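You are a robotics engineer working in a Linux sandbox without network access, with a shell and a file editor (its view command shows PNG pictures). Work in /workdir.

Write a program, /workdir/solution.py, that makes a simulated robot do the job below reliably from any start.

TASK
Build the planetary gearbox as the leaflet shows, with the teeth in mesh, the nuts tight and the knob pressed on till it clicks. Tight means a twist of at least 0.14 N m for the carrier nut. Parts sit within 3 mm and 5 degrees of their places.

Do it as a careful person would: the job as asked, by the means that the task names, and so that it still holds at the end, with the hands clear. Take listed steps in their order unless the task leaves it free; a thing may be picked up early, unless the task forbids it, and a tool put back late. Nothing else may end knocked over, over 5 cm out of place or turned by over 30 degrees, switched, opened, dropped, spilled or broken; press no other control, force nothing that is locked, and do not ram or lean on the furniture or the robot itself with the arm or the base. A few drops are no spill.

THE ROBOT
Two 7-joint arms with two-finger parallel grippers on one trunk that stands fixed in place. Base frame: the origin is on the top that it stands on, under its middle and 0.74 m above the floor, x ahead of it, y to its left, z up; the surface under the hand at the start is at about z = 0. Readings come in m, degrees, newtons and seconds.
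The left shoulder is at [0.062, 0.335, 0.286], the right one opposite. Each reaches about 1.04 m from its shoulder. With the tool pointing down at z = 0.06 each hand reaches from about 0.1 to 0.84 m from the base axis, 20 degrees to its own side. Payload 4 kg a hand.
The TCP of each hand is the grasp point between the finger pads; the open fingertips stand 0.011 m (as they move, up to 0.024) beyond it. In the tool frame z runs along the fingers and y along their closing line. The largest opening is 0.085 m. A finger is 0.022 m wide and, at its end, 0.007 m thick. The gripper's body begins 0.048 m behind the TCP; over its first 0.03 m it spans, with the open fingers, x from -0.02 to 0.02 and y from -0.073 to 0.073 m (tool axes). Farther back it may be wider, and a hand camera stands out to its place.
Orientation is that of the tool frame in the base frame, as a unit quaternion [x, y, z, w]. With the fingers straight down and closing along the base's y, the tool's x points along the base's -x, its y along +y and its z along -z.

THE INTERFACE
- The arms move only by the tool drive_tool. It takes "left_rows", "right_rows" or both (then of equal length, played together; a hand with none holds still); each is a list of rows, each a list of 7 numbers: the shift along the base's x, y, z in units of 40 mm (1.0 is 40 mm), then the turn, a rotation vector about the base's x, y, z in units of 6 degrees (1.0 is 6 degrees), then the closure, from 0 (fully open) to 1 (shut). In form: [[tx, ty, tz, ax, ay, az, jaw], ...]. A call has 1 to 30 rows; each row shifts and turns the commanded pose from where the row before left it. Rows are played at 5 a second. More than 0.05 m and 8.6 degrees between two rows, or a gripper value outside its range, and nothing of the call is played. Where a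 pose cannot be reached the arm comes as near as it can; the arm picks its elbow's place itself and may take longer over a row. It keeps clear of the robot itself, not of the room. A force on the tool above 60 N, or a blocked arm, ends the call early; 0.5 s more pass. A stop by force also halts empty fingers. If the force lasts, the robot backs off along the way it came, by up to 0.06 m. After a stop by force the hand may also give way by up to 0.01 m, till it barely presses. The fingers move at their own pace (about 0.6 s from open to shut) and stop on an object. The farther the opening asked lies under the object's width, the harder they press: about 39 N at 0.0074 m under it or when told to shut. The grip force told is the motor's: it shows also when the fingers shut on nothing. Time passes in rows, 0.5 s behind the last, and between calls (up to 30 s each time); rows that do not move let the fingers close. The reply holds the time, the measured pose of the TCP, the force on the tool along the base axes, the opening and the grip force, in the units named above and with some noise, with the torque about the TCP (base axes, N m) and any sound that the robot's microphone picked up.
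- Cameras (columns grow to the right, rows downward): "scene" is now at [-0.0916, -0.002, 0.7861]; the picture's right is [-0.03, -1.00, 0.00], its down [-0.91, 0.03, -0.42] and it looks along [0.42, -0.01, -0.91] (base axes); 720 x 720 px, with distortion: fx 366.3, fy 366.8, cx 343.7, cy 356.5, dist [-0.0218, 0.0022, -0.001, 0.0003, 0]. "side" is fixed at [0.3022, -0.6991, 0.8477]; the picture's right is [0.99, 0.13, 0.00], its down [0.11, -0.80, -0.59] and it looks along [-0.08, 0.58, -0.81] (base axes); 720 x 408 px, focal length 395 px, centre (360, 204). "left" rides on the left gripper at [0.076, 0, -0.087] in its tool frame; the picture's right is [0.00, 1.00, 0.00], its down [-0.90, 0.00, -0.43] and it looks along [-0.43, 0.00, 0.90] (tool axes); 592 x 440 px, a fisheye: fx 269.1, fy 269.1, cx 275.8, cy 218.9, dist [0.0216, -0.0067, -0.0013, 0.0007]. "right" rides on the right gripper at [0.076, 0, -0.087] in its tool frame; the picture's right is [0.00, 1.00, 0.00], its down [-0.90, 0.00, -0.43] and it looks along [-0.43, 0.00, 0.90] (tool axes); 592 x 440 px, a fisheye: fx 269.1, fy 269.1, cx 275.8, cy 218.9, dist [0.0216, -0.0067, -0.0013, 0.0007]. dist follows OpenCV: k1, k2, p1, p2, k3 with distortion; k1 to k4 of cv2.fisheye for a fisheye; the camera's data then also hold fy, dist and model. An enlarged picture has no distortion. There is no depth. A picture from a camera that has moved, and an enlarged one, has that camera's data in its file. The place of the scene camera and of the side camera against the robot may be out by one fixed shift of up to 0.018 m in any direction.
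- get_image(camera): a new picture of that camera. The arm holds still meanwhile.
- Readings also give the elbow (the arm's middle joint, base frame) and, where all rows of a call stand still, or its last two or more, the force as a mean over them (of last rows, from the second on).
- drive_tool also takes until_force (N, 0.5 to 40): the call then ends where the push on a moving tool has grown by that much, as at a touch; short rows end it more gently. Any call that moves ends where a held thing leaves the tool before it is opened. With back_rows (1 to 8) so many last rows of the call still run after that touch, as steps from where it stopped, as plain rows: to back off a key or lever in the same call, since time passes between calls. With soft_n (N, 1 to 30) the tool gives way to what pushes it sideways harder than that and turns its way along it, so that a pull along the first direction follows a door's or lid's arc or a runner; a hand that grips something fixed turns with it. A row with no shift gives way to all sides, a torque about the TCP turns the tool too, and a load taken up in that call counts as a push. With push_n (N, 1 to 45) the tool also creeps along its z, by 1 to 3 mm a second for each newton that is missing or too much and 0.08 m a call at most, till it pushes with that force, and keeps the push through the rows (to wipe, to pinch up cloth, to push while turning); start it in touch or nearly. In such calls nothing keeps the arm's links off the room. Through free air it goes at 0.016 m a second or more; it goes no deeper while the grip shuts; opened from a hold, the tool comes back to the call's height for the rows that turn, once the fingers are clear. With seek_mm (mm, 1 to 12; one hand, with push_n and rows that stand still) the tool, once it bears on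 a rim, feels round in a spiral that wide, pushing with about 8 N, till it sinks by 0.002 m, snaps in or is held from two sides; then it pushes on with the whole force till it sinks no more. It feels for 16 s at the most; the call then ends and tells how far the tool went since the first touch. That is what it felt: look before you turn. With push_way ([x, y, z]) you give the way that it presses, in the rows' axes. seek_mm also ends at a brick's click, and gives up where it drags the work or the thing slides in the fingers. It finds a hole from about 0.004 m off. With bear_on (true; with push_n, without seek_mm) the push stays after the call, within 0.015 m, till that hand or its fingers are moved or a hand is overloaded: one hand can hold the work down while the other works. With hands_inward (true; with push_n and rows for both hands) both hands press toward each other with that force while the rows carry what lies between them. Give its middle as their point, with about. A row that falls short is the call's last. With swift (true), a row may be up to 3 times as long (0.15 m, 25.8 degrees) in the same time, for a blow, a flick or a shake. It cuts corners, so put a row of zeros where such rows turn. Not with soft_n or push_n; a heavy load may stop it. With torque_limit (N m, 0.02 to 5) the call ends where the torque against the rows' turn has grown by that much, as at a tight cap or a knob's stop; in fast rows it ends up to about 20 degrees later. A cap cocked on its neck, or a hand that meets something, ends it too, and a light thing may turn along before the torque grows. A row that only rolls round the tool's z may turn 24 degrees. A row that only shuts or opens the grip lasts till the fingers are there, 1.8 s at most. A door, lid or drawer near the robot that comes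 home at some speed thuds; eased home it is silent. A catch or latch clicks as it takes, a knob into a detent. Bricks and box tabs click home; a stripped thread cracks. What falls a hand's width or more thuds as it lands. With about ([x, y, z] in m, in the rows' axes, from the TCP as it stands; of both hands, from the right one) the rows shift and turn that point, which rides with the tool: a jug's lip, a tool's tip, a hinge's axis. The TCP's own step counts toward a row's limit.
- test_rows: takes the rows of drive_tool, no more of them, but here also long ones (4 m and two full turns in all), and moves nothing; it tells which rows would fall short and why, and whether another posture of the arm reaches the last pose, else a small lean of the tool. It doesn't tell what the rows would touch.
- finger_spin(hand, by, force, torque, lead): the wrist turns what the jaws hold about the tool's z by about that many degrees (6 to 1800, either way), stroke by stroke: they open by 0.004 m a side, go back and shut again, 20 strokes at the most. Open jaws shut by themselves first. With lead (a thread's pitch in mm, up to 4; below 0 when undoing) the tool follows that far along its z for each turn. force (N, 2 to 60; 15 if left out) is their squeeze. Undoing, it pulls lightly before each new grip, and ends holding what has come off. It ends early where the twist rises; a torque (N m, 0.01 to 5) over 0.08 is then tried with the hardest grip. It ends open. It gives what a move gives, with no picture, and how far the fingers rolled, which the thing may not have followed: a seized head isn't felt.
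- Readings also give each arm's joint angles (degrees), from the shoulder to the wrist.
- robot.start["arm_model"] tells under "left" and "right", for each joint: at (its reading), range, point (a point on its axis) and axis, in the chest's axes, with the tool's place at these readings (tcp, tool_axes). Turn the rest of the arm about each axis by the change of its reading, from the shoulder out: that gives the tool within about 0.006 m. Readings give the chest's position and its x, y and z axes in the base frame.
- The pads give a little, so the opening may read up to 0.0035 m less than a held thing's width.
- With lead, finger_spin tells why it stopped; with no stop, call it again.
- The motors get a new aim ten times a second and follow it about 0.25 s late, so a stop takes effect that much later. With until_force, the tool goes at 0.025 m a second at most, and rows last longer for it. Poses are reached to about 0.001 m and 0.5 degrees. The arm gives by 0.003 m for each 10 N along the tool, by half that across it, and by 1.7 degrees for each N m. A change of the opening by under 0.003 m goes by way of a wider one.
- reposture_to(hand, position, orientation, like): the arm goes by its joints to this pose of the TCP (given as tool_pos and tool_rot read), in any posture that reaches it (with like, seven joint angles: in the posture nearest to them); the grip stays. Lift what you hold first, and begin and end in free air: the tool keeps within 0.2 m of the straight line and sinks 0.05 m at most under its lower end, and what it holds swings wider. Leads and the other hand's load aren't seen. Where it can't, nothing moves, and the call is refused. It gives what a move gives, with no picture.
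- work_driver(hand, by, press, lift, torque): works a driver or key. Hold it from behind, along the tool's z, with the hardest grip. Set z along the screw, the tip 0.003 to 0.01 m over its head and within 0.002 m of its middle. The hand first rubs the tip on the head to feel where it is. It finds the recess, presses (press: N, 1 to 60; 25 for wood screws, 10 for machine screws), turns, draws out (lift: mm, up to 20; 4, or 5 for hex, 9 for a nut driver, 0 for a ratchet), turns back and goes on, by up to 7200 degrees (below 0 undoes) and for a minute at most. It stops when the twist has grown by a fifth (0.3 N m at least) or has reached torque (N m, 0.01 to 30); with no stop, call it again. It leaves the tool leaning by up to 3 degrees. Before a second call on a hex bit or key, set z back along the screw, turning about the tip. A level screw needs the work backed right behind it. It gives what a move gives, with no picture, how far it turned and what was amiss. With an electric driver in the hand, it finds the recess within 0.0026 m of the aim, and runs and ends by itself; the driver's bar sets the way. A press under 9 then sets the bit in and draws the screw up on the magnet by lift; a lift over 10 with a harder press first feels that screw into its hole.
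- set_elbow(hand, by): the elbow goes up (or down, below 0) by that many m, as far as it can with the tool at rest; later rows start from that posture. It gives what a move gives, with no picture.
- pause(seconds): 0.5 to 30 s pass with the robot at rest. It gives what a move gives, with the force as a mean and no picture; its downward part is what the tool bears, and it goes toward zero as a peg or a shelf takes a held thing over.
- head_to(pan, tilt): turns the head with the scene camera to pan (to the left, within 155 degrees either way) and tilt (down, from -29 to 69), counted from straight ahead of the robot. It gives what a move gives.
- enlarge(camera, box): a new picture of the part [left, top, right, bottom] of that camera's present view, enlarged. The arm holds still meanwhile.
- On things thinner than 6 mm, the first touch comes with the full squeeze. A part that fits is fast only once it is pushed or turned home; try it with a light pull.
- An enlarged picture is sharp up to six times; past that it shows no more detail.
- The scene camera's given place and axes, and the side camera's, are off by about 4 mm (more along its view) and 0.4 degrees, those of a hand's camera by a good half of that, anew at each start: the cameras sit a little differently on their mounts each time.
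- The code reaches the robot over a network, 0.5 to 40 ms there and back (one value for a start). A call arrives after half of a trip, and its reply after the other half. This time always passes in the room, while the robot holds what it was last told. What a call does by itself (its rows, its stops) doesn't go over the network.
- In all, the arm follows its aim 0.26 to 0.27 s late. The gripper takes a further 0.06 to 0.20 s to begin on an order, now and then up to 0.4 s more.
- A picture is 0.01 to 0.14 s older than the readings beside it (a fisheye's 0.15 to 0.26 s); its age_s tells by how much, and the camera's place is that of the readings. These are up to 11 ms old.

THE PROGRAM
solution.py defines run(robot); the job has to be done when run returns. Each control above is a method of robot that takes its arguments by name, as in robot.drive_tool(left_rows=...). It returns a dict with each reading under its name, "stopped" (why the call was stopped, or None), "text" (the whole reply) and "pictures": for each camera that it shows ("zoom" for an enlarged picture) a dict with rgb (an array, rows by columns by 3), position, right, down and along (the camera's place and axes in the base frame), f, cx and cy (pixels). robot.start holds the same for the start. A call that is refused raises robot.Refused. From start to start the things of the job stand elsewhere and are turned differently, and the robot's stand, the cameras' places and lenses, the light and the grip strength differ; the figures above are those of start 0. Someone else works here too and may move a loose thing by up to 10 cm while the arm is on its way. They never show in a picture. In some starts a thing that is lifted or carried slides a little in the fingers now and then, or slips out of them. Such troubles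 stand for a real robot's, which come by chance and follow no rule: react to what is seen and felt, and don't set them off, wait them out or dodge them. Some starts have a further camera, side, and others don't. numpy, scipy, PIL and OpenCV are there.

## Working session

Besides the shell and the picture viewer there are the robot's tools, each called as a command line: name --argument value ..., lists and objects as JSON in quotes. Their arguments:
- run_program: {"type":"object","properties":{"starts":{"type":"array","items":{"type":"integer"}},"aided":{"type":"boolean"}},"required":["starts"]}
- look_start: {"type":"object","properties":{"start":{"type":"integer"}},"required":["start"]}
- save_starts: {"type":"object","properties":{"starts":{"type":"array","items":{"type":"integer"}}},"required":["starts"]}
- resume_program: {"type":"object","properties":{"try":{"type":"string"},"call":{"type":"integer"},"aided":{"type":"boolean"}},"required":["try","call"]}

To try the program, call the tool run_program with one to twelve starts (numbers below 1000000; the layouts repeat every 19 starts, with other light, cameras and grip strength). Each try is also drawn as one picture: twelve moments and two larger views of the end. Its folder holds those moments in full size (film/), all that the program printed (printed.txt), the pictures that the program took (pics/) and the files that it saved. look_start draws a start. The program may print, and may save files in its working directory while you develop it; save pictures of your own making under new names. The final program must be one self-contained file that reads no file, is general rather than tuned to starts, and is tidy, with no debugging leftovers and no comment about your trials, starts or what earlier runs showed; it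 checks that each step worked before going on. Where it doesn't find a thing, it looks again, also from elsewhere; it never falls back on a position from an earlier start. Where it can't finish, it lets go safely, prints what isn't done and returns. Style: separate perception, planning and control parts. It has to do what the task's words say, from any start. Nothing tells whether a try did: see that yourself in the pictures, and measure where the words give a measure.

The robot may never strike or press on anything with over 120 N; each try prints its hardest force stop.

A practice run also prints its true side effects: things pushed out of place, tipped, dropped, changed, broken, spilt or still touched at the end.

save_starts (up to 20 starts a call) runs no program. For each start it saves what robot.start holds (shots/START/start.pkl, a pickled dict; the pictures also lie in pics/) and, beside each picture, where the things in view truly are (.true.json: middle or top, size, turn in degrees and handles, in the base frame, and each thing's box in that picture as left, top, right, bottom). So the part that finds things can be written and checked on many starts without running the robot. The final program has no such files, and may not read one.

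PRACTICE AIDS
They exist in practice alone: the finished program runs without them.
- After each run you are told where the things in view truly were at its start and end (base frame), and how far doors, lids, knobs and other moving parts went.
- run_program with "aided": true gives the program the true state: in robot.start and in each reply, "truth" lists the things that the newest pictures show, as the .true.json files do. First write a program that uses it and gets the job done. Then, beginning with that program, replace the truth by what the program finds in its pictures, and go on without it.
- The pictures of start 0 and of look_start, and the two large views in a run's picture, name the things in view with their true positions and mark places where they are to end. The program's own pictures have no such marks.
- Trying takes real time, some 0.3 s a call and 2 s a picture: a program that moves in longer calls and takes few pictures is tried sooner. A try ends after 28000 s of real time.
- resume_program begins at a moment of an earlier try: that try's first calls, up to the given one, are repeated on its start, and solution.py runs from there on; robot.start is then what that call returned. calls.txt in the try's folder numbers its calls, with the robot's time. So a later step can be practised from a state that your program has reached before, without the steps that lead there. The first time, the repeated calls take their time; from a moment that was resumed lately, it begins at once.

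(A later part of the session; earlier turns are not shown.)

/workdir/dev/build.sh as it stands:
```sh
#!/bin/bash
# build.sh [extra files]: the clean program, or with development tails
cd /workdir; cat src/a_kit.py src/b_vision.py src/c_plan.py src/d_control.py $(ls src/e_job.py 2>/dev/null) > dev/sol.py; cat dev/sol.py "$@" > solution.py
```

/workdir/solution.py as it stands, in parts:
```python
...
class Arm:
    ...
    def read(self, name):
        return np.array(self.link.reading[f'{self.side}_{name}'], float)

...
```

run_program --starts '[164]' --aided true

```text
start 164: the program ran to its end; ended at 241 s after 137 calls; force stops 0; side effects: none; picture: runs/036_start164/film.png
truly, at the start (base frame, m): gearbox base middle [0.232, 0.123, 0.03], turned -88.0 degrees; ring gear middle [0.248, 0.295, 0.008], turned -82.0 degrees; ball bearing middle [0.268, -0.011, 0.016], turned -97.0 degrees; ball bearing middle [0.263, -0.055, 0.016], turned -97.0 degrees; ball bearing middle [0.258, -0.099, 0.016], turned -97.0 degrees; ball bearing middle [0.253, -0.143, 0.016], turned -97.0 degrees; ball bearing middle [0.248, -0.186, 0.016], turned -97.0 degrees; sun gear middle [0.422, 0.051, 0.024], turned 151.0 degrees; planet gear middle [0.36, 0.284, 0.011], turned 96.0 degrees; planet gear middle [0.379, 0.415, 0.011], turned -177.0 degrees; planet gear middle [0.226, 0.424, 0.011], turned 73.0 degrees; planet carrier middle [0.114, -0.177, 0.006], turned -171.0 degrees; carrier nut middle [0.497, -0.16, 0.007], turned -43.0 degrees; carrier nut middle [0.424, -0.054, 0.007], turned 105.0 degrees; carrier nut middle [0.157, -0.025, 0.007], turned 58.0 degrees; drive knob middle [0.37, -0.021, 0.009], turned -172.0 degrees
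truly, at the end (base frame, m): gearbox base middle [0.232, 0.123, 0.03], turned -88.0 degrees; ring gear middle [0.232, 0.122, 0.022], turned -124.0 degrees; ball bearing middle [0.232, 0.123, 0.019], turned -96.0 degrees; ball bearing middle [0.268, 0.124, 0.019], turned -142.0 degrees; ball bearing middle [0.258, -0.099, 0.016], turned -97.0 degrees; ball bearing middle [0.253, -0.143, 0.016], turned -97.0 degrees; ball bearing middle [0.248, -0.186, 0.016], turned -97.0 degrees; sun gear middle [0.422, 0.051, 0.024], turned 151.0 degrees; planet gear middle [0.36, 0.284, 0.011], turned 96.0 degrees; planet gear middle [0.379, 0.415, 0.011], turned -177.0 degrees; planet gear middle [0.226, 0.424, 0.011], turned 73.0 degrees; planet carrier middle [0.114, -0.177, 0.006], turned -171.0 degrees; carrier nut middle [0.497, -0.16, 0.007], turned -43.0 degrees; carrier nut middle [0.424, -0.054, 0.007], turned 105.0 degrees; carrier nut middle [0.157, -0.025, 0.007], turned 58.0 degrees; drive knob middle [0.37, -0.021, 0.009], turned -172.0 degrees
wall 226 cpu 11 MB 284
```

```bash
cd /workdir; ls runs/036_start164; cat runs/036_start164/printed.txt | tail -30; grep -n "TOUCH" runs/036_start164/log.txt | tail -40; sed -n 2250,2290p dev/sol.py
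```

```text
arg_0024_base.pkl
arg_0028_ring.pkl
arg_0038_ring.pkl
arg_0047_ring.pkl
arg_0053_bearing.pkl
arg_0063_bearing.pkl
arg_0072_bearing.pkl
arg_0097_bearing.pkl
arg_0107_bearing.pkl
arg_0116_bearing.pkl
calls.txt
film
film.png
fit_0024_base.jpg
fit_0028_ring.jpg
fit_0038_ring.jpg
fit_0047_ring.jpg
fit_0053_bearing.jpg
fit_0063_bearing.jpg
fit_0072_bearing.jpg
fit_0097_bearing.jpg
fit_0107_bearing.jpg
fit_0116_bearing.jpg
log.txt
ov_0002.pkl
ov_0006.pkl
ov_0008.pkl
ov_0010.pkl
ov_0012.pkl
ov_0014.pkl
ov_0049.pkl
ov_0093.pkl
pics
printed.txt
room.pkl
solution.py
wall 226 cpu 11 MB 284
103:  TOUCH bearing on the stub 2.8
108:  TOUCH bearing on the stub -0.2
157:  TOUCH bearing on pin 1 2.8
162:  TOUCH bearing on pin 1 -0.3
            if arm.feel_down(position[2], 6):
                raise Setback(f'the fingers met something beside the {seat.name}')
            verdicts += arm.screw(900, THREAD_PITCH, NUT_TORQUE) >= LEAST_NUT_TORQUE
            if verdicts == 2:
                return
            height -= 900 / 360 * THREAD_PITCH * MM
        raise Setback(f'the {seat.name} does not come tight')

    def feel_height(self, arm, seat):
        """The height of a round part's foot on its seat, by a touch astride the pin.

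        One that stands proud is pressed, and if need be rocked under the fingertips.
        """
        arm.set_opening(STRADDLE)
        reach = seat.part.paint[:, 3].max() + tip_reach(STRADDLE)
        home = seat.height + reach
        arm.move(seat.foot(self.scene.base, seat.entry + reach + 4 * MM))
        arm.feel_down(home - 4 * MM, 3)
        for preload in (0, 6 * MM, 10 * MM):
            if arm.position[2] <= home + MM or seat.part is NUT:
                break
            if preload:
                arm.shift(-preload * UP, pace=2 * MM)
                arm.jiggle(np.zeros(3), 0.8 * MM, 10)
            else:
                arm.feel_down(home - 12 * MM, 25 if seat.part is KNOB else 12, pace=MM)
            arm.shift((preload + 8 * MM) * UP)
            arm.feel_down(home - 4 * MM, 3)
        height = arm.position[2] - reach
        self.clear_table(arm)
        return height

    def inspect(self, seat):
        """Measures the part that was left on a seat, if need be from several sides."""
        arm = self.arms[self.placed.side]
        self.calibrate(arm)
        if arm.opening < seat.part.width + LOOSEN / 2:
            arm.set_opening(seat.part.width + LOOSEN)
        others = [stance for stance in self.planner.insertions(arm.side, seat)
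                  if abs(nearest(stance.facing - self.placed.facing, 0)) > 50]
        for stance in [self.placed] + others[:2]:
```

```bash
cd /workdir; sed -n 85,110p runs/036_start164/log.txt | cut -c1-220; dev/build.sh; cp -r src src_036; tail -5 solution.py; awk 'length>120' solution.py | wc -l; python -c "import ast;ast.parse(open('solution.py').read())"; python -m pyflakes solution.py 2>&1 | head
```

```text
  #72 enlarge {'camera': 'right', 'box': [246, 179, 307, 239]}
  FIT bearing span 0.003 guess [231.9, 123.0, 15.0] -> ([0.06, -0.02, -0.0], 'yaw', -0.0, 'lean', [-0.0, -0.0, 0.0]) 0.98 0.1s
    TRUE [0.1, -0.0] z [0.0, 7.0] tilt 0 yaw -94.0
  #73 t116.0 drive_ r n3 d[0.0, 0.0, 0.0] r0.0  p[231.7, 123.3, 111.3] w13.1 F[-0.22, -0.12, 0.12] 
  #74 t117.8 drive_ r n6 d[0.1, -0.6, -53.6] r0.0  p[231.3, 122.5, 56.9] w13.1 F[-0.1, -0.8, 0.9] 
  #75 t119.8 drive_ r n9 d[0.0, 0.0, -18.0] r0.0 {'until_force': 3} p[232.3, 123.1, 46.2] w13.1 F[-0.7, 0.5, 0.2]  stopped in row 8 (right hand): the force on the tool changed by as much as was asked; the commanded pose 
  #76 t121.9 drive_ r n15 d[0.0, 0.0, -14.6] r0.0 {'until_force': 12} p[232.4, 122.8, 46.2] w13.1 F[0.2, -0.2, 0.0]  stopped in row 8 (right hand): the force on the tool changed by as much as was asked; the commanded pos
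  #77 t122.8 drive_ r n2 d[0.0, 0.0, 8.0] r0.0  p[232.4, 122.0, 54.0] w13.1 F[0.3, 0.2, 0.0] 
  #78 t124.8 drive_ r n8 d[0.0, 0.0, -14.6] r0.0 {'until_force': 3} p[232.3, 122.7, 46.3] w13.1 F[-0.5, -0.3, 1.7]  stopped in row 7 (right hand): the force on the tool changed by as much as was asked; the commanded pose
  #79 t126.5 drive_ r n6 d[0.0, 0.0, -6.0] r0.0  p[232.4, 122.8, 46.3] w13.1 F[-1.2, -3.1, 12.8] 
  #80 t131.8 drive_ r n24 d[-0.0, 0.0, 0.0] r-0.0  p[232.8, 124.5, 46.3] w13.1 F[-0.5, 0.2, 11.2] 
  #81 t133.0 drive_ r n3 d[0.0, 0.0, 14.0] r0.0  p[231.1, 121.5, 54.3] w13.1 F[-1.0, -0.1, -0.3] 
  #82 t134.9 drive_ r n8 d[0.0, 0.0, -14.7] r0.0 {'until_force': 3} p[231.7, 122.3, 46.2] w13.1 F[0.5, -0.4, 0.7]  stopped in row 7 (right hand): the force on the tool changed by as much as was asked; the commanded pose 
  #83 t137.3 drive_ r n9 d[0.0, 0.0, -10.0] r0.0  p[231.7, 122.4, 46.1] w13.1 F[-1.6, -5.0, 20.3] 
  #84 t142.6 drive_ r n24 d[-0.0, 0.0, 0.0] r-0.0  p[232.4, 124.2, 46.2] w13.1 F[-0.3, -2.5, 18.7] 
  #85 t143.7 drive_ r n3 d[0.0, 0.0, 18.0] r0.0  p[232.0, 122.6, 54.0] w13.1 F[0.3, -0.5, 0.3] 
  #86 t145.7 drive_ r n8 d[0.0, 0.0, -14.6] r0.0 {'until_force': 3} p[232.0, 122.3, 46.4] w13.1 F[0.8, -0.4, 1.7]  stopped in row 7 (right hand): the force on the tool changed by as much as was asked; the commanded pose 
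  #87 t147.8 drive_ r n8 d[0.0, 0.0, 63.1] r0.0  p[232.3, 122.2, 109.5] w13.1 F[0.4, -0.6, 0.1] 
  TOUCH bearing on the stub 2.8
  #88 t148.9 drive_ r n3 d[0.0, 0.0, 0.0] r0.0  p[232.3, 122.2, 109.3] w13.1 F[0.12, -0.06, 0.09] 
  #89 t150.7 drive_ r n6 d[0.0, 0.0, -52.0] r0.0  p[231.7, 121.7, 56.3] w13.1 F[0.0, -0.3, -0.2] 
  #90 t152.7 drive_ r n8 d[0.0, 0.0, -15.0] r0.0 {'until_force': 3} p[232.3, 122.0, 46.4] w13.1 F[0.0, -0.2, 1.3]  stopped in row 8 (right hand): the force on the tool changed by as much as was asked; the commanded pose 
  #91 t154.9 drive_ r n8 d[0.0, 0.0, 63.1] r0.0  p[231.7, 123.2, 109.6] w13.1 F[-0.4, 1.1, 0.7] 
  TOUCH bearing on the stub -0.2
== DONE bearing on the stub
== bearing on pin 1 t154.9
        raise Setback(f'the {seat.part.name} is not on its seat')


def run(robot):
    Job(robot).run()
0
python3.13: No module named pyflakes
```

run_program --starts '[212,213,214,215,216,217,218,219,220,221]' --aided false

```text
start 212: the program ran to its end; ended at 1690 s after 625 calls; force stops 0; side effects: none; picture: runs/037_start212/film.png
truly, at the start (base frame, m): gearbox base middle [0.337, 0.221, 0.03], turned -88.0 degrees; ring gear middle [0.211, 0.41, 0.008], turned -26.0 degrees; ball bearing middle [0.311, 0.085, 0.016], turned -86.0 degrees; ball bearing middle [0.314, 0.041, 0.016], turned -86.0 degrees; ball bearing middle [0.318, -0.003, 0.016], turned -86.0 degrees; ball bearing middle [0.321, -0.047, 0.016], turned -86.0 degrees; ball bearing middle [0.325, -0.09, 0.016], turned -86.0 degrees; sun gear middle [0.371, 0.352, 0.024], turned -164.0 degrees; planet gear middle [0.482, 0.557, 0.011], turned -57.0 degrees; planet gear middle [0.184, 0.558, 0.011], turned -5.0 degrees; planet gear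 middle [0.472, 0.304, 0.011], turned 140.0 degrees; planet carrier middle [0.434, 0.035, 0.006], turned 90.0 degrees; carrier nut middle [0.214, 0.046, 0.007], turned -48.0 degrees; carrier nut middle [0.434, -0.094, 0.007], turned -160.0 degrees; carrier nut middle [0.25, 0.09, 0.007], turned -2.0 degrees; drive knob middle [0.101, 0.126, 0.009], turned -13.0 degrees
truly, at the end (base frame, m): gearbox base middle [0.337, 0.223, 0.03], turned -88.0 degrees; ring gear middle [0.336, 0.223, 0.022], turned -10.0 degrees; ball bearing middle [0.337, 0.223, 0.019], turned -77.0 degrees; ball bearing middle [0.32, 0.191, 0.019], turned -79.0 degrees; ball bearing middle [0.337, 0.223, 0.048], turned -66.0 degrees; ball bearing middle [0.373, 0.225, 0.019], turned -137.0 degrees; ball bearing middle [0.319, 0.254, 0.019], turned -16.0 degrees; sun gear middle [0.337, 0.223, 0.039], turned -160.0 degrees; planet gear middle [0.373, 0.225, 0.026], turned -84.0 degrees; planet gear middle [0.321, 0.191, 0.026], turned -176.0 degrees; planet gear middle [0.319, 0.254, 0.026], turned 111.0 degrees; planet carrier middle [0.333, 0.216, 0.043], turned 152.0 degrees; carrier nut middle [0.318, 0.254, 0.053], turned -70.0 degrees; carrier nut middle [0.373, 0.224, 0.053], turned -137.0 degrees; carrier nut middle [0.32, 0.191, 0.053], turned -32.0 degrees; drive knob middle [0.337, 0.223, 0.061], turned -57.0 degrees
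Trying again: the fingers did not close on the nut

start 213: the program ran to its end; ended at 1406 s after 555 calls; force stops 0; side effects: none; picture: runs/037_start213/film.png
truly, at the start (base frame, m): gearbox base middle [0.292, -0.102, 0.03], turned -92.0 degrees; ring gear middle [0.205, 0.093, 0.008], turned -145.0 degrees; ball bearing middle [0.285, -0.227, 0.016], turned -90.0 degrees; ball bearing middle [0.285, -0.271, 0.016], turned -90.0 degrees; ball bearing middle [0.285, -0.315, 0.016], turned -90.0 degrees; ball bearing middle [0.285, -0.359, 0.016], turned -90.0 degrees; ball bearing middle [0.285, -0.403, 0.016], turned -90.0 degrees; sun gear middle [0.376, 0.151, 0.024], turned -140.0 degrees; planet gear middle [0.444, 0.257, 0.011], turned 18.0 degrees; planet gear middle [0.181, 0.313, 0.011], turned -53.0 degrees; planet gear middle [0.439, 0.013, 0.011], turned -174.0 degrees; planet carrier middle [0.434, -0.259, 0.006], turned -159.0 degrees; carrier nut middle [0.316, -0.485, 0.007], turned 110.0 degrees; carrier nut middle [0.133, -0.316, 0.007], turned -178.0 degrees; carrier nut middle [0.268, -0.477, 0.007], turned -72.0 degrees; drive knob middle [0.494, -0.417, 0.009], turned -152.0 degrees
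truly, at the end (base frame, m): gearbox base middle [0.292, -0.102, 0.03], turned -92.0 degrees; ring gear middle [0.291, -0.102, 0.022], turned -146.0 degrees; ball bearing middle [0.275, -0.07, 0.019], turned -88.0 degrees; ball bearing middle [0.328, -0.104, 0.019], turned -30.0 degrees; ball bearing middle [0.292, -0.102, 0.019], turned -70.0 degrees; ball bearing middle [0.273, -0.133, 0.019], turned -163.0 degrees; ball bearing middle [0.285, -0.403, 0.016], turned -90.0 degrees; sun gear middle [0.291, -0.101, 0.039], turned -154.0 degrees; planet gear middle [0.328, -0.104, 0.026], turned 7.0 degrees; planet gear middle [0.274, -0.133, 0.026], turned -37.0 degrees; planet gear middle [0.276, -0.07, 0.026], turned 159.0 degrees; planet carrier middle [0.301, -0.102, 0.043], turned -92.0 degrees; carrier nut middle [0.328, -0.103, 0.053], turned 116.0 degrees; carrier nut middle [0.133, -0.316, 0.007], turned -178.0 degrees; carrier nut middle [0.275, -0.07, 0.053], turned 60.0 degrees; drive knob middle [0.494, -0.417, 0.009], turned -152.0 degrees
Trying again: the nut needs another grasp
Trying again: neither hand can get at the nut
Trying again: neither hand can get at the nut
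Trying again: neither hand can get at the nut
Trying again: neither hand can get at the nut
Trying again: neither hand can get at the nut
Trying again: neither hand can get at the nut
Trying again: neither hand can get at the nut
Trying again: neither hand can get at the nut
Giving up: neither hand can get at the nut. Not done: nut on pin 3, bearing in the carrier, knob on the shaft

start 214: the program ran to its end; ended at 1475 s after 581 calls; force stops 0; side effects: none; picture: runs/037_start214/film.png
truly, at the start (base frame, m): gearbox base middle [0.346, 0.203, 0.03], turned -91.0 degrees; ring gear middle [0.197, 0.392, 0.008], turned 174.0 degrees; ball bearing middle [0.283, 0.067, 0.016], turned -123.0 degrees; ball bearing middle [0.259, 0.03, 0.016], turned -123.0 degrees; ball bearing middle [0.235, -0.007, 0.016], turned -123.0 degrees; ball bearing middle [0.211, -0.044, 0.016], turned -123.0 degrees; ball bearing middle [0.187, -0.08, 0.016], turned -123.0 degrees; sun gear middle [0.478, 0.078, 0.024], turned 23.0 degrees; planet gear middle [0.372, 0.649, 0.011], turned -52.0 degrees; planet gear middle [0.425, 0.467, 0.011], turned -44.0 degrees; planet gear middle [0.076, 0.444, 0.011], turned -66.0 degrees; planet carrier middle [0.378, 0.049, 0.006], turned -64.0 degrees; carrier nut middle [0.475, -0.192, 0.007], turned 79.0 degrees; carrier nut middle [0.457, -0.017, 0.007], turned 83.0 degrees; carrier nut middle [0.357, -0.081, 0.007], turned -156.0 degrees; drive knob middle [0.468, 0.334, 0.009], turned 38.0 degrees
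truly, at the end (base frame, m): gearbox base middle [0.342, 0.203, 0.03], turned -92.0 degrees; ring gear middle [0.342, 0.203, 0.022], turned 155.0 degrees; ball bearing middle [0.342, 0.203, 0.019], turned -110.0 degrees; ball bearing middle [0.378, 0.202, 0.019], turned 170.0 degrees; ball bearing middle [0.325, 0.235, 0.019], turned -73.0 degrees; ball bearing middle [0.323, 0.173, 0.019], turned -129.0 degrees; ball bearing middle [0.342, 0.203, 0.047], turned -114.0 degrees; sun gear middle [0.342, 0.203, 0.039], turned 66.0 degrees; planet gear middle [0.378, 0.202, 0.026], turned -115.0 degrees; planet gear middle [0.325, 0.235, 0.026], turned -145.0 degrees; planet gear middle [0.323, 0.173, 0.026], turned 34.0 degrees; planet carrier middle [0.352, 0.203, 0.043], turned -92.0 degrees; carrier nut middle [0.378, 0.202, 0.053], turned 105.0 degrees; carrier nut middle [0.323, 0.173, 0.053], turned -43.0 degrees; carrier nut middle [0.325, 0.235, 0.053], turned 177.0 degrees; drive knob middle [0.342, 0.203, 0.061], turned 6.0 degrees
Trying again: the fingers did not close on the planet gear

start 215: the program ran to its end; ended at 1878 s after 760 calls; force stops 0; side effects: none; picture: runs/037_start215/film.png
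truly, at the start (base frame, m): gearbox base middle [0.28, 0.148, 0.03], turned -135.0 degrees; ring gear middle [0.346, 0.343, 0.008], turned 110.0 degrees; ball bearing middle [0.188, 0.023, 0.016], turned -135.0 degrees; ball bearing middle [0.157, -0.008, 0.016], turned -135.0 degrees; ball bearing middle [0.126, -0.039, 0.016], turned -135.0 degrees; ball bearing middle [0.095, -0.07, 0.016], turned -135.0 degrees; ball bearing middle [0.064, -0.102, 0.016], turned -135.0 degrees; sun gear middle [0.419, 0.219, 0.024], turned 86.0 degrees; planet gear middle [0.48, 0.43, 0.011], turned -28.0 degrees; planet gear middle [0.48, 0.259, 0.011], turned -48.0 degrees; planet gear middle [0.36, 0.02, 0.011], turned -87.0 degrees; planet carrier middle [0.275, -0.05, 0.006], turned -127.0 degrees; carrier nut middle [0.148, 0.179, 0.007], turned 76.0 degrees; carrier nut middle [-0.102, 0.074, 0.007], turned -74.0 degrees; carrier nut middle [0.089, -0.178, 0.007], turned -20.0 degrees; drive knob middle [0.307, -0.201, 0.009], turned 129.0 degrees
truly, at the end (base frame, m): gearbox base middle [0.28, 0.149, 0.03], turned -136.0 degrees; ring gear middle [0.28, 0.149, 0.022], turned 47.0 degrees; ball bearing middle [0.28, 0.149, 0.019], turned -108.0 degrees; ball bearing middle [0.305, 0.124, 0.019], turned -136.0 degrees; ball bearing middle [0.245, 0.141, 0.019], turned -75.0 degrees; ball bearing middle [0.28, 0.149, 0.047], turned -143.0 degrees; ball bearing middle [0.289, 0.184, 0.019], turned -134.0 degrees; sun gear middle [0.28, 0.149, 0.039], turned 65.0 degrees; planet gear middle [0.29, 0.184, 0.026], turned -142.0 degrees; planet gear middle [0.245, 0.14, 0.026], turned -21.0 degrees; planet gear middle [0.304, 0.124, 0.026], turned -82.0 degrees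; planet carrier middle [0.287, 0.143, 0.043], turned -136.0 degrees; carrier nut middle [0.305, 0.124, 0.053], turned 135.0 degrees; carrier nut middle [0.245, 0.141, 0.053], turned 87.0 degrees; carrier nut middle [0.289, 0.184, 0.053], turned -31.0 degrees; drive knob middle [0.28, 0.149, 0.061], turned 144.0 degrees
Trying again: the fingers did not close on the ring gear
Trying again: the planet gear slipped out of the fingers
Trying again: the nut slipped out of the fingers
Trying again: the bearing slipped out of the fingers

start 216: the program ran to its end; ended at 1986 s after 1038 calls; force stops 0; side effects: none; picture: runs/037_start216/film.png
truly, at the start (base frame, m): gearbox base middle [0.282, 0.208, 0.03], turned -91.0 degrees; ring gear middle [0.228, 0.429, 0.008], turned -88.0 degrees; ball bearing middle [0.285, 0.045, 0.016], turned -94.0 degrees; ball bearing middle [0.283, 0.002, 0.016], turned -94.0 degrees; ball bearing middle [0.28, -0.042, 0.016], turned -94.0 degrees; ball bearing middle [0.277, -0.086, 0.016], turned -94.0 degrees; ball bearing middle [0.274, -0.13, 0.016], turned -94.0 degrees; sun gear middle [0.35, 0.408, 0.024], turned -65.0 degrees; planet gear middle [0.456, 0.396, 0.011], turned -13.0 degrees; planet gear middle [0.125, 0.558, 0.011], turned 95.0 degrees; planet gear middle [0.416, 0.157, 0.011], turned 44.0 degrees; planet carrier middle [0.448, 0.051, 0.006], turned -92.0 degrees; carrier nut middle [0.37, 0.088, 0.007], turned -24.0 degrees; carrier nut middle [0.22, 0.058, 0.007], turned -166.0 degrees; carrier nut middle [0.478, -0.101, 0.007], turned -175.0 degrees; drive knob middle [0.376, -0.055, 0.009], turned 156.0 degrees
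truly, at the end (base frame, m): gearbox base middle [0.282, 0.208, 0.03], turned -91.0 degrees; ring gear middle [0.228, 0.429, 0.008], turned -88.0 degrees; ball bearing middle [0.285, 0.045, 0.016], turned -94.0 degrees; ball bearing middle [0.283, 0.002, 0.016], turned -94.0 degrees; ball bearing middle [0.28, -0.042, 0.016], turned -94.0 degrees; ball bearing middle [0.277, -0.086, 0.016], turned -94.0 degrees; ball bearing middle [0.274, -0.13, 0.016], turned -94.0 degrees; sun gear middle [0.35, 0.408, 0.024], turned -65.0 degrees; planet gear middle [0.456, 0.396, 0.011], turned -13.0 degrees; planet gear middle [0.125, 0.558, 0.011], turned 95.0 degrees; planet gear middle [0.416, 0.157, 0.011], turned 44.0 degrees; planet carrier middle [0.448, 0.051, 0.006], turned -92.0 degrees; carrier nut middle [0.37, 0.088, 0.007], turned -24.0 degrees; carrier nut middle [0.22, 0.058, 0.007], turned -166.0 degrees; carrier nut middle [0.478, -0.101, 0.007], turned -175.0 degrees; drive knob middle [0.376, -0.055, 0.009], turned 156.0 degrees
Trying again: the ring gear needs another grasp
Trying again: the ring gear stays awkward to take
Trying again: the ring gear stays awkward to take
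Trying again: the ring gear stays awkward to take
Trying again: the ring gear stays awkward to take
Trying again: the ring gear stays awkward to take
Trying again: the ring gear stays awkward to take
Trying again: the ring gear stays awkward to take
Trying again: the ring gear stays awkward to take
Giving up: the ring gear stays awkward to take. Not done: ring gear in the rim, bearing on the stub, bearing on pin 1, bearing on pin 2, bearing on pin 3, sun gear on its bearing, planet gear on pin 1, planet gear on pin 2, planet gear on pin 3, carrier on the pins, nut on pin 1, nut on pin 2, nut on pin 3, bearing in the carrier, knob on the shaft

start 217: the program ran to its end; ended at 1811 s after 757 calls; force stops 0; side effects: none; picture: runs/037_start217/film.png
truly, at the start (base frame, m): gearbox base middle [0.271, 0.009, 0.03], turned -105.0 degrees; ring gear middle [0.295, 0.207, 0.008], turned -65.0 degrees; ball bearing middle [0.319, -0.137, 0.016], turned -102.0 degrees; ball bearing middle [0.31, -0.18, 0.016], turned -102.0 degrees; ball bearing middle [0.3, -0.223, 0.016], turned -102.0 degrees; ball bearing middle [0.291, -0.266, 0.016], turned -102.0 degrees; ball bearing middle [0.281, -0.309, 0.016], turned -102.0 degrees; sun gear middle [0.254, 0.442, 0.024], turned -101.0 degrees; planet gear middle [0.45, 0.246, 0.011], turned 133.0 degrees; planet gear middle [0.318, 0.337, 0.011], turned 11.0 degrees; planet gear middle [0.534, 0.297, 0.011], turned 126.0 degrees; planet carrier middle [0.452, -0.124, 0.006], turned -11.0 degrees; carrier nut middle [0.156, -0.201, 0.007], turned -122.0 degrees; carrier nut middle [0.431, -0.306, 0.007], turned -65.0 degrees; carrier nut middle [0.555, -0.384, 0.007], turned -96.0 degrees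; drive knob middle [0.383, -0.236, 0.009], turned 88.0 degrees
truly, at the end (base frame, m): gearbox base middle [0.27, 0.009, 0.03], turned -105.0 degrees; ring gear middle [0.27, 0.009, 0.022], turned -123.0 degrees; ball bearing middle [0.27, 0.009, 0.019], turned -61.0 degrees; ball bearing middle [0.305, 0.0, 0.019], turned -176.0 degrees; ball bearing middle [0.27, 0.009, 0.048], turned -80.0 degrees; ball bearing middle [0.244, -0.016, 0.019], turned -131.0 degrees; ball bearing middle [0.26, 0.044, 0.019], turned -97.0 degrees; sun gear middle [0.27, 0.009, 0.039], turned 173.0 degrees; planet gear middle [0.26, 0.044, 0.026], turned 179.0 degrees; planet gear middle [0.244, -0.015, 0.026], turned -16.0 degrees; planet gear middle [0.305, 0.001, 0.026], turned 27.0 degrees; planet carrier middle [0.268, 0.019, 0.043], turned 15.0 degrees; carrier nut middle [0.244, -0.016, 0.053], turned 141.0 degrees; carrier nut middle [0.261, 0.044, 0.053], turned 24.0 degrees; carrier nut middle [0.304, 0.0, 0.053], turned 169.0 degrees; drive knob middle [0.27, 0.009, 0.061], turned 73.0 degrees
Trying again: the fingers did not close on the ring gear
Trying again: the bearing needs another grasp
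Trying again: the planet gear slipped out of the fingers
Trying again: the planet gear slipped out of the fingers

start 218: the program ran to its end; ended at 1503 s after 595 calls; force stops 0; side effects: none; picture: runs/037_start218/film.png
truly, at the start (base frame, m): gearbox base middle [0.185, 0.019, 0.03], turned -96.0 degrees; ring gear middle [0.21, 0.195, 0.008], turned -86.0 degrees; ball bearing middle [0.23, -0.167, 0.016], turned -102.0 degrees; ball bearing middle [0.221, -0.21, 0.016], turned -102.0 degrees; ball bearing middle [0.212, -0.253, 0.016], turned -102.0 degrees; ball bearing middle [0.202, -0.296, 0.016], turned -102.0 degrees; ball bearing middle [0.193, -0.339, 0.016], turned -102.0 degrees; sun gear middle [0.349, 0.187, 0.024], turned -28.0 degrees; planet gear middle [0.158, 0.37, 0.011], turned 122.0 degrees; planet gear middle [0.342, 0.338, 0.011], turned -34.0 degrees; planet gear middle [0.087, 0.213, 0.011], turned -123.0 degrees; planet carrier middle [0.378, -0.344, 0.006], turned -97.0 degrees; carrier nut middle [0.185, -0.102, 0.007], turned -1.0 degrees; carrier nut middle [0.368, -0.248, 0.007], turned 128.0 degrees; carrier nut middle [0.064, -0.166, 0.007], turned 33.0 degrees; drive knob middle [0.349, 0.077, 0.009], turned -132.0 degrees
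truly, at the end (base frame, m): gearbox base middle [0.185, 0.021, 0.03], turned -96.0 degrees; ring gear middle [0.184, 0.021, 0.022], turned -8.0 degrees; ball bearing middle [0.17, 0.054, 0.019], turned -93.0 degrees; ball bearing middle [0.22, 0.017, 0.019], turned -38.0 degrees; ball bearing middle [0.185, 0.022, 0.019], turned -68.0 degrees; ball bearing middle [0.163, -0.008, 0.019], turned 165.0 degrees; ball bearing middle [0.185, 0.022, 0.047], turned -108.0 degrees; sun gear middle [0.184, 0.022, 0.039], turned -31.0 degrees; planet gear middle [0.163, -0.008, 0.026], turned -25.0 degrees; planet gear middle [0.22, 0.017, 0.026], turned -60.0 degrees; planet gear middle [0.171, 0.054, 0.026], turned 3.0 degrees; planet carrier middle [0.193, 0.021, 0.043], turned -97.0 degrees; carrier nut middle [0.17, 0.054, 0.053], turned -6.0 degrees; carrier nut middle [0.221, 0.017, 0.053], turned 88.0 degrees; carrier nut middle [0.163, -0.008, 0.053], turned -85.0 degrees; drive knob middle [0.184, 0.022, 0.061], turned -153.0 degrees
Trying again: the ring gear slipped out of the fingers

start 219: the program ran to its end; ended at 1475 s after 579 calls; force stops 0; side effects: none; picture: runs/037_start219/film.png
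truly, at the start (base frame, m): gearbox base middle [0.282, 0.141, 0.03], turned -81.0 degrees; ring gear middle [0.256, 0.433, 0.008], turned 79.0 degrees; ball bearing middle [0.309, -0.01, 0.016], turned -107.0 degrees; ball bearing middle [0.296, -0.052, 0.016], turned -107.0 degrees; ball bearing middle [0.284, -0.094, 0.016], turned -107.0 degrees; ball bearing middle [0.271, -0.136, 0.016], turned -107.0 degrees; ball bearing middle [0.259, -0.179, 0.016], turned -107.0 degrees; sun gear middle [0.392, 0.306, 0.024], turned -7.0 degrees; planet gear middle [0.108, 0.178, 0.011], turned -142.0 degrees; planet gear middle [0.398, 0.428, 0.011], turned -161.0 degrees; planet gear middle [0.463, 0.244, 0.011], turned 65.0 degrees; planet carrier middle [0.44, 0.036, 0.006], turned 82.0 degrees; carrier nut middle [0.484, 0.185, 0.007], turned 117.0 degrees; carrier nut middle [0.39, -0.131, 0.007], turned 4.0 degrees; carrier nut middle [0.455, -0.131, 0.007], turned -71.0 degrees; drive knob middle [0.19, -0.257, 0.009], turned 56.0 degrees
truly, at the end (base frame, m): gearbox base middle [0.282, 0.139, 0.03], turned -80.0 degrees; ring gear middle [0.282, 0.139, 0.022], turned 131.0 degrees; ball bearing middle [0.282, 0.139, 0.047], turned -83.0 degrees; ball bearing middle [0.317, 0.145, 0.019], turned -43.0 degrees; ball bearing middle [0.282, 0.139, 0.019], turned -73.0 degrees; ball bearing middle [0.259, 0.167, 0.019], turned -99.0 degrees; ball bearing middle [0.269, 0.106, 0.019], turned -144.0 degrees; sun gear middle [0.282, 0.139, 0.039], turned -26.0 degrees; planet gear middle [0.269, 0.105, 0.026], turned -119.0 degrees; planet gear middle [0.317, 0.145, 0.026], turned 179.0 degrees; planet gear middle [0.259, 0.167, 0.026], turned 29.0 degrees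; planet carrier middle [0.279, 0.13, 0.043], turned 160.0 degrees; carrier nut middle [0.27, 0.105, 0.053], turned 134.0 degrees; carrier nut middle [0.318, 0.145, 0.053], turned -36.0 degrees; carrier nut middle [0.259, 0.167, 0.053], turned 5.0 degrees; drive knob middle [0.282, 0.139, 0.061], turned 21.0 degrees

start 220: the program ran to its end; ended at 1466 s after 583 calls; force stops 0; side effects: none; picture: runs/037_start220/film.png
truly, at the start (base frame, m): gearbox base middle [0.32, 0.205, 0.03], turned 5.0 degrees; ring gear middle [0.228, 0.447, 0.008], turned -151.0 degrees; ball bearing middle [0.306, 0.08, 0.016], turned -79.0 degrees; ball bearing middle [0.314, 0.037, 0.016], turned -79.0 degrees; ball bearing middle [0.322, -0.006, 0.016], turned -79.0 degrees; ball bearing middle [0.33, -0.05, 0.016], turned -79.0 degrees; ball bearing middle [0.339, -0.093, 0.016], turned -79.0 degrees; sun gear middle [0.136, 0.226, 0.024], turned -90.0 degrees; planet gear middle [0.369, 0.378, 0.011], turned -66.0 degrees; planet gear middle [0.519, 0.503, 0.011], turned -105.0 degrees; planet gear middle [0.459, 0.287, 0.011], turned -50.0 degrees; planet carrier middle [0.461, 0.092, 0.006], turned 93.0 degrees; carrier nut middle [0.068, 0.105, 0.007], turned 1.0 degrees; carrier nut middle [0.398, -0.086, 0.007], turned -64.0 degrees; carrier nut middle [0.221, -0.136, 0.007], turned 130.0 degrees; drive knob middle [0.414, -0.011, 0.009], turned 65.0 degrees
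truly, at the end (base frame, m): gearbox base middle [0.319, 0.207, 0.03], turned 4.0 degrees; ring gear middle [0.318, 0.207, 0.022], turned -118.0 degrees; ball bearing middle [0.319, 0.207, 0.019], turned -36.0 degrees; ball bearing middle [0.289, 0.187, 0.019], turned -2.0 degrees; ball bearing middle [0.319, 0.207, 0.047], turned -89.0 degrees; ball bearing middle [0.351, 0.191, 0.019], turned -47.0 degrees; ball bearing middle [0.316, 0.243, 0.019], turned -112.0 degrees; sun gear middle [0.319, 0.207, 0.039], turned -20.0 degrees; planet gear middle [0.351, 0.191, 0.026], turned -107.0 degrees; planet gear middle [0.316, 0.243, 0.026], turned 134.0 degrees; planet gear middle [0.289, 0.187, 0.026], turned -17.0 degrees; planet carrier middle [0.312, 0.202, 0.043], turned 124.0 degrees; carrier nut middle [0.351, 0.191, 0.053], turned 28.0 degrees; carrier nut middle [0.289, 0.187, 0.053], turned -10.0 degrees; carrier nut middle [0.316, 0.243, 0.053], turned 93.0 degrees; drive knob middle [0.319, 0.207, 0.061], turned 54.0 degrees

start 221: the program ran to its end; ended at 1566 s after 634 calls; force stops 0; side effects: none; picture: runs/037_start221/film.png
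truly, at the start (base frame, m): gearbox base middle [0.232, 0.123, 0.03], turned -88.0 degrees; ring gear middle [0.248, 0.295, 0.008], turned -82.0 degrees; ball bearing middle [0.268, -0.011, 0.016], turned -97.0 degrees; ball bearing middle [0.263, -0.055, 0.016], turned -97.0 degrees; ball bearing middle [0.258, -0.099, 0.016], turned -97.0 degrees; ball bearing middle [0.253, -0.143, 0.016], turned -97.0 degrees; ball bearing middle [0.248, -0.186, 0.016], turned -97.0 degrees; sun gear middle [0.422, 0.051, 0.024], turned 151.0 degrees; planet gear middle [0.36, 0.284, 0.011], turned 96.0 degrees; planet gear middle [0.379, 0.415, 0.011], turned -177.0 degrees; planet gear middle [0.226, 0.424, 0.011], turned 73.0 degrees; planet carrier middle [0.114, -0.177, 0.006], turned -171.0 degrees; carrier nut middle [0.497, -0.16, 0.007], turned -43.0 degrees; carrier nut middle [0.424, -0.054, 0.007], turned 105.0 degrees; carrier nut middle [0.157, -0.025, 0.007], turned 58.0 degrees; drive knob middle [0.37, -0.021, 0.009], turned -172.0 degrees
truly, at the end (base frame, m): gearbox base middle [0.232, 0.126, 0.03], turned -91.0 degrees; ring gear middle [0.232, 0.126, 0.022], turned -42.0 degrees; ball bearing middle [0.232, 0.127, 0.019], turned -101.0 degrees; ball bearing middle [0.268, 0.126, 0.019], turned -154.0 degrees; ball bearing middle [0.214, 0.158, 0.019], turned -23.0 degrees; ball bearing middle [0.213, 0.095, 0.019], turned -83.0 degrees; ball bearing middle [0.232, 0.127, 0.047], turned -83.0 degrees; sun gear middle [0.232, 0.127, 0.039], turned 153.0 degrees; planet gear middle [0.268, 0.126, 0.026], turned 41.0 degrees; planet gear middle [0.214, 0.157, 0.026], turned -168.0 degrees; planet gear middle [0.213, 0.095, 0.026], turned -78.0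 degrees; planet carrier middle [0.228, 0.118, 0.043], turned 149.0 degrees; carrier nut middle [0.213, 0.095, 0.053], turned -83.0 degrees; carrier nut middle [0.268, 0.126, 0.053], turned 135.0 degrees; carrier nut middle [0.214, 0.158, 0.053], turned 19.0 degrees; drive knob middle [0.232, 0.127, 0.061], turned 173.0 degrees
Trying again: the ring gear sits askew in the fingers
Trying again: the planet gear slipped out of the fingers
Trying again: the carrier slipped out of the fingers
```

```bash
cd /workdir; wc -l src/*.py; cat runs/037_start213/calls.txt | tail -40 | cut -c1-200; ls runs/037_start216 runs/037_start216/pics | head -60
```

```text
   333 src/a_kit.py
   734 src/b_vision.py
   556 src/c_plan.py
   189 src/d_control.py
   493 src/e_job.py
  2305 total
516 1222.1 s drive_tool
517 1233.3 s finger_spin
518 1234.9 s drive_tool
519 1242.4 s reposture_to
520 1243.4 s pause
521 1243.4 s enlarge
522 1244.5 s pause
523 1244.5 s enlarge
524 1246.4 s drive_tool
525 1247.5 s drive_tool
526 1250.6 s drive_tool
527 1251.9 s drive_tool
528 1252.9 s pause
529 1252.9 s get_image
530 1263.2 s drive_tool
531 1267.7 s reposture_to
532 1269.9 s reposture_to
533 1272.2 s reposture_to
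534 1273.2 s pause
535 1273.2 s enlarge
536 1277.3 s pause
537 1277.3 s get_image
538 1291.6 s pause
539 1291.6 s get_image
540 1304.1 s pause
541 1304.1 s get_image
542 1315.0 s pause
543 1315.1 s get_image
544 1330.2 s pause
545 1330.2 s get_image
546 1343.7 s pause
547 1343.7 s get_image
548 1359.3 s pause
549 1359.3 s get_image
550 1374.5 s pause
551 1374.5 s get_image
552 1387.1 s pause
553 1387.1 s get_image
554 1403.3 s reposture_to
555 1405.7 s reposture_to
runs/037_start216:
calls.txt
film
film.png
pics
printed.txt
solution.py

runs/037_start216/pics:
000_left.json
000_left.png
000_right.json
000_right.png
000_scene.json
000_scene.png
000_side.json
000_side.png
002_scene.json
002_scene.png
008_left.json
008_left.png
010_right.json
010_right.png
012_scene.json
012_scene.png
014_scene.json
014_scene.png
017_left.json
017_left.png
020_scene.json
020_scene.png
022_scene.json
022_scene.png
028_zoom.json
028_zoom.png
032_zoom.json
032_zoom.png
036_zoom.json
036_zoom.png
041_zoom.json
041_zoom.png
043_scene.json
043_scene.png
050_zoom.json
050_zoom.png
054_zoom.json
054_zoom.png
058_zoom.json
058_zoom.png
067_scene.json
067_scene.png
071_zoom.json
071_zoom.png
075_zoom.json
075_zoom.png
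078_zoom.json
078_zoom.png
090_scene.json
090_scene.png
097_zoom.json
```

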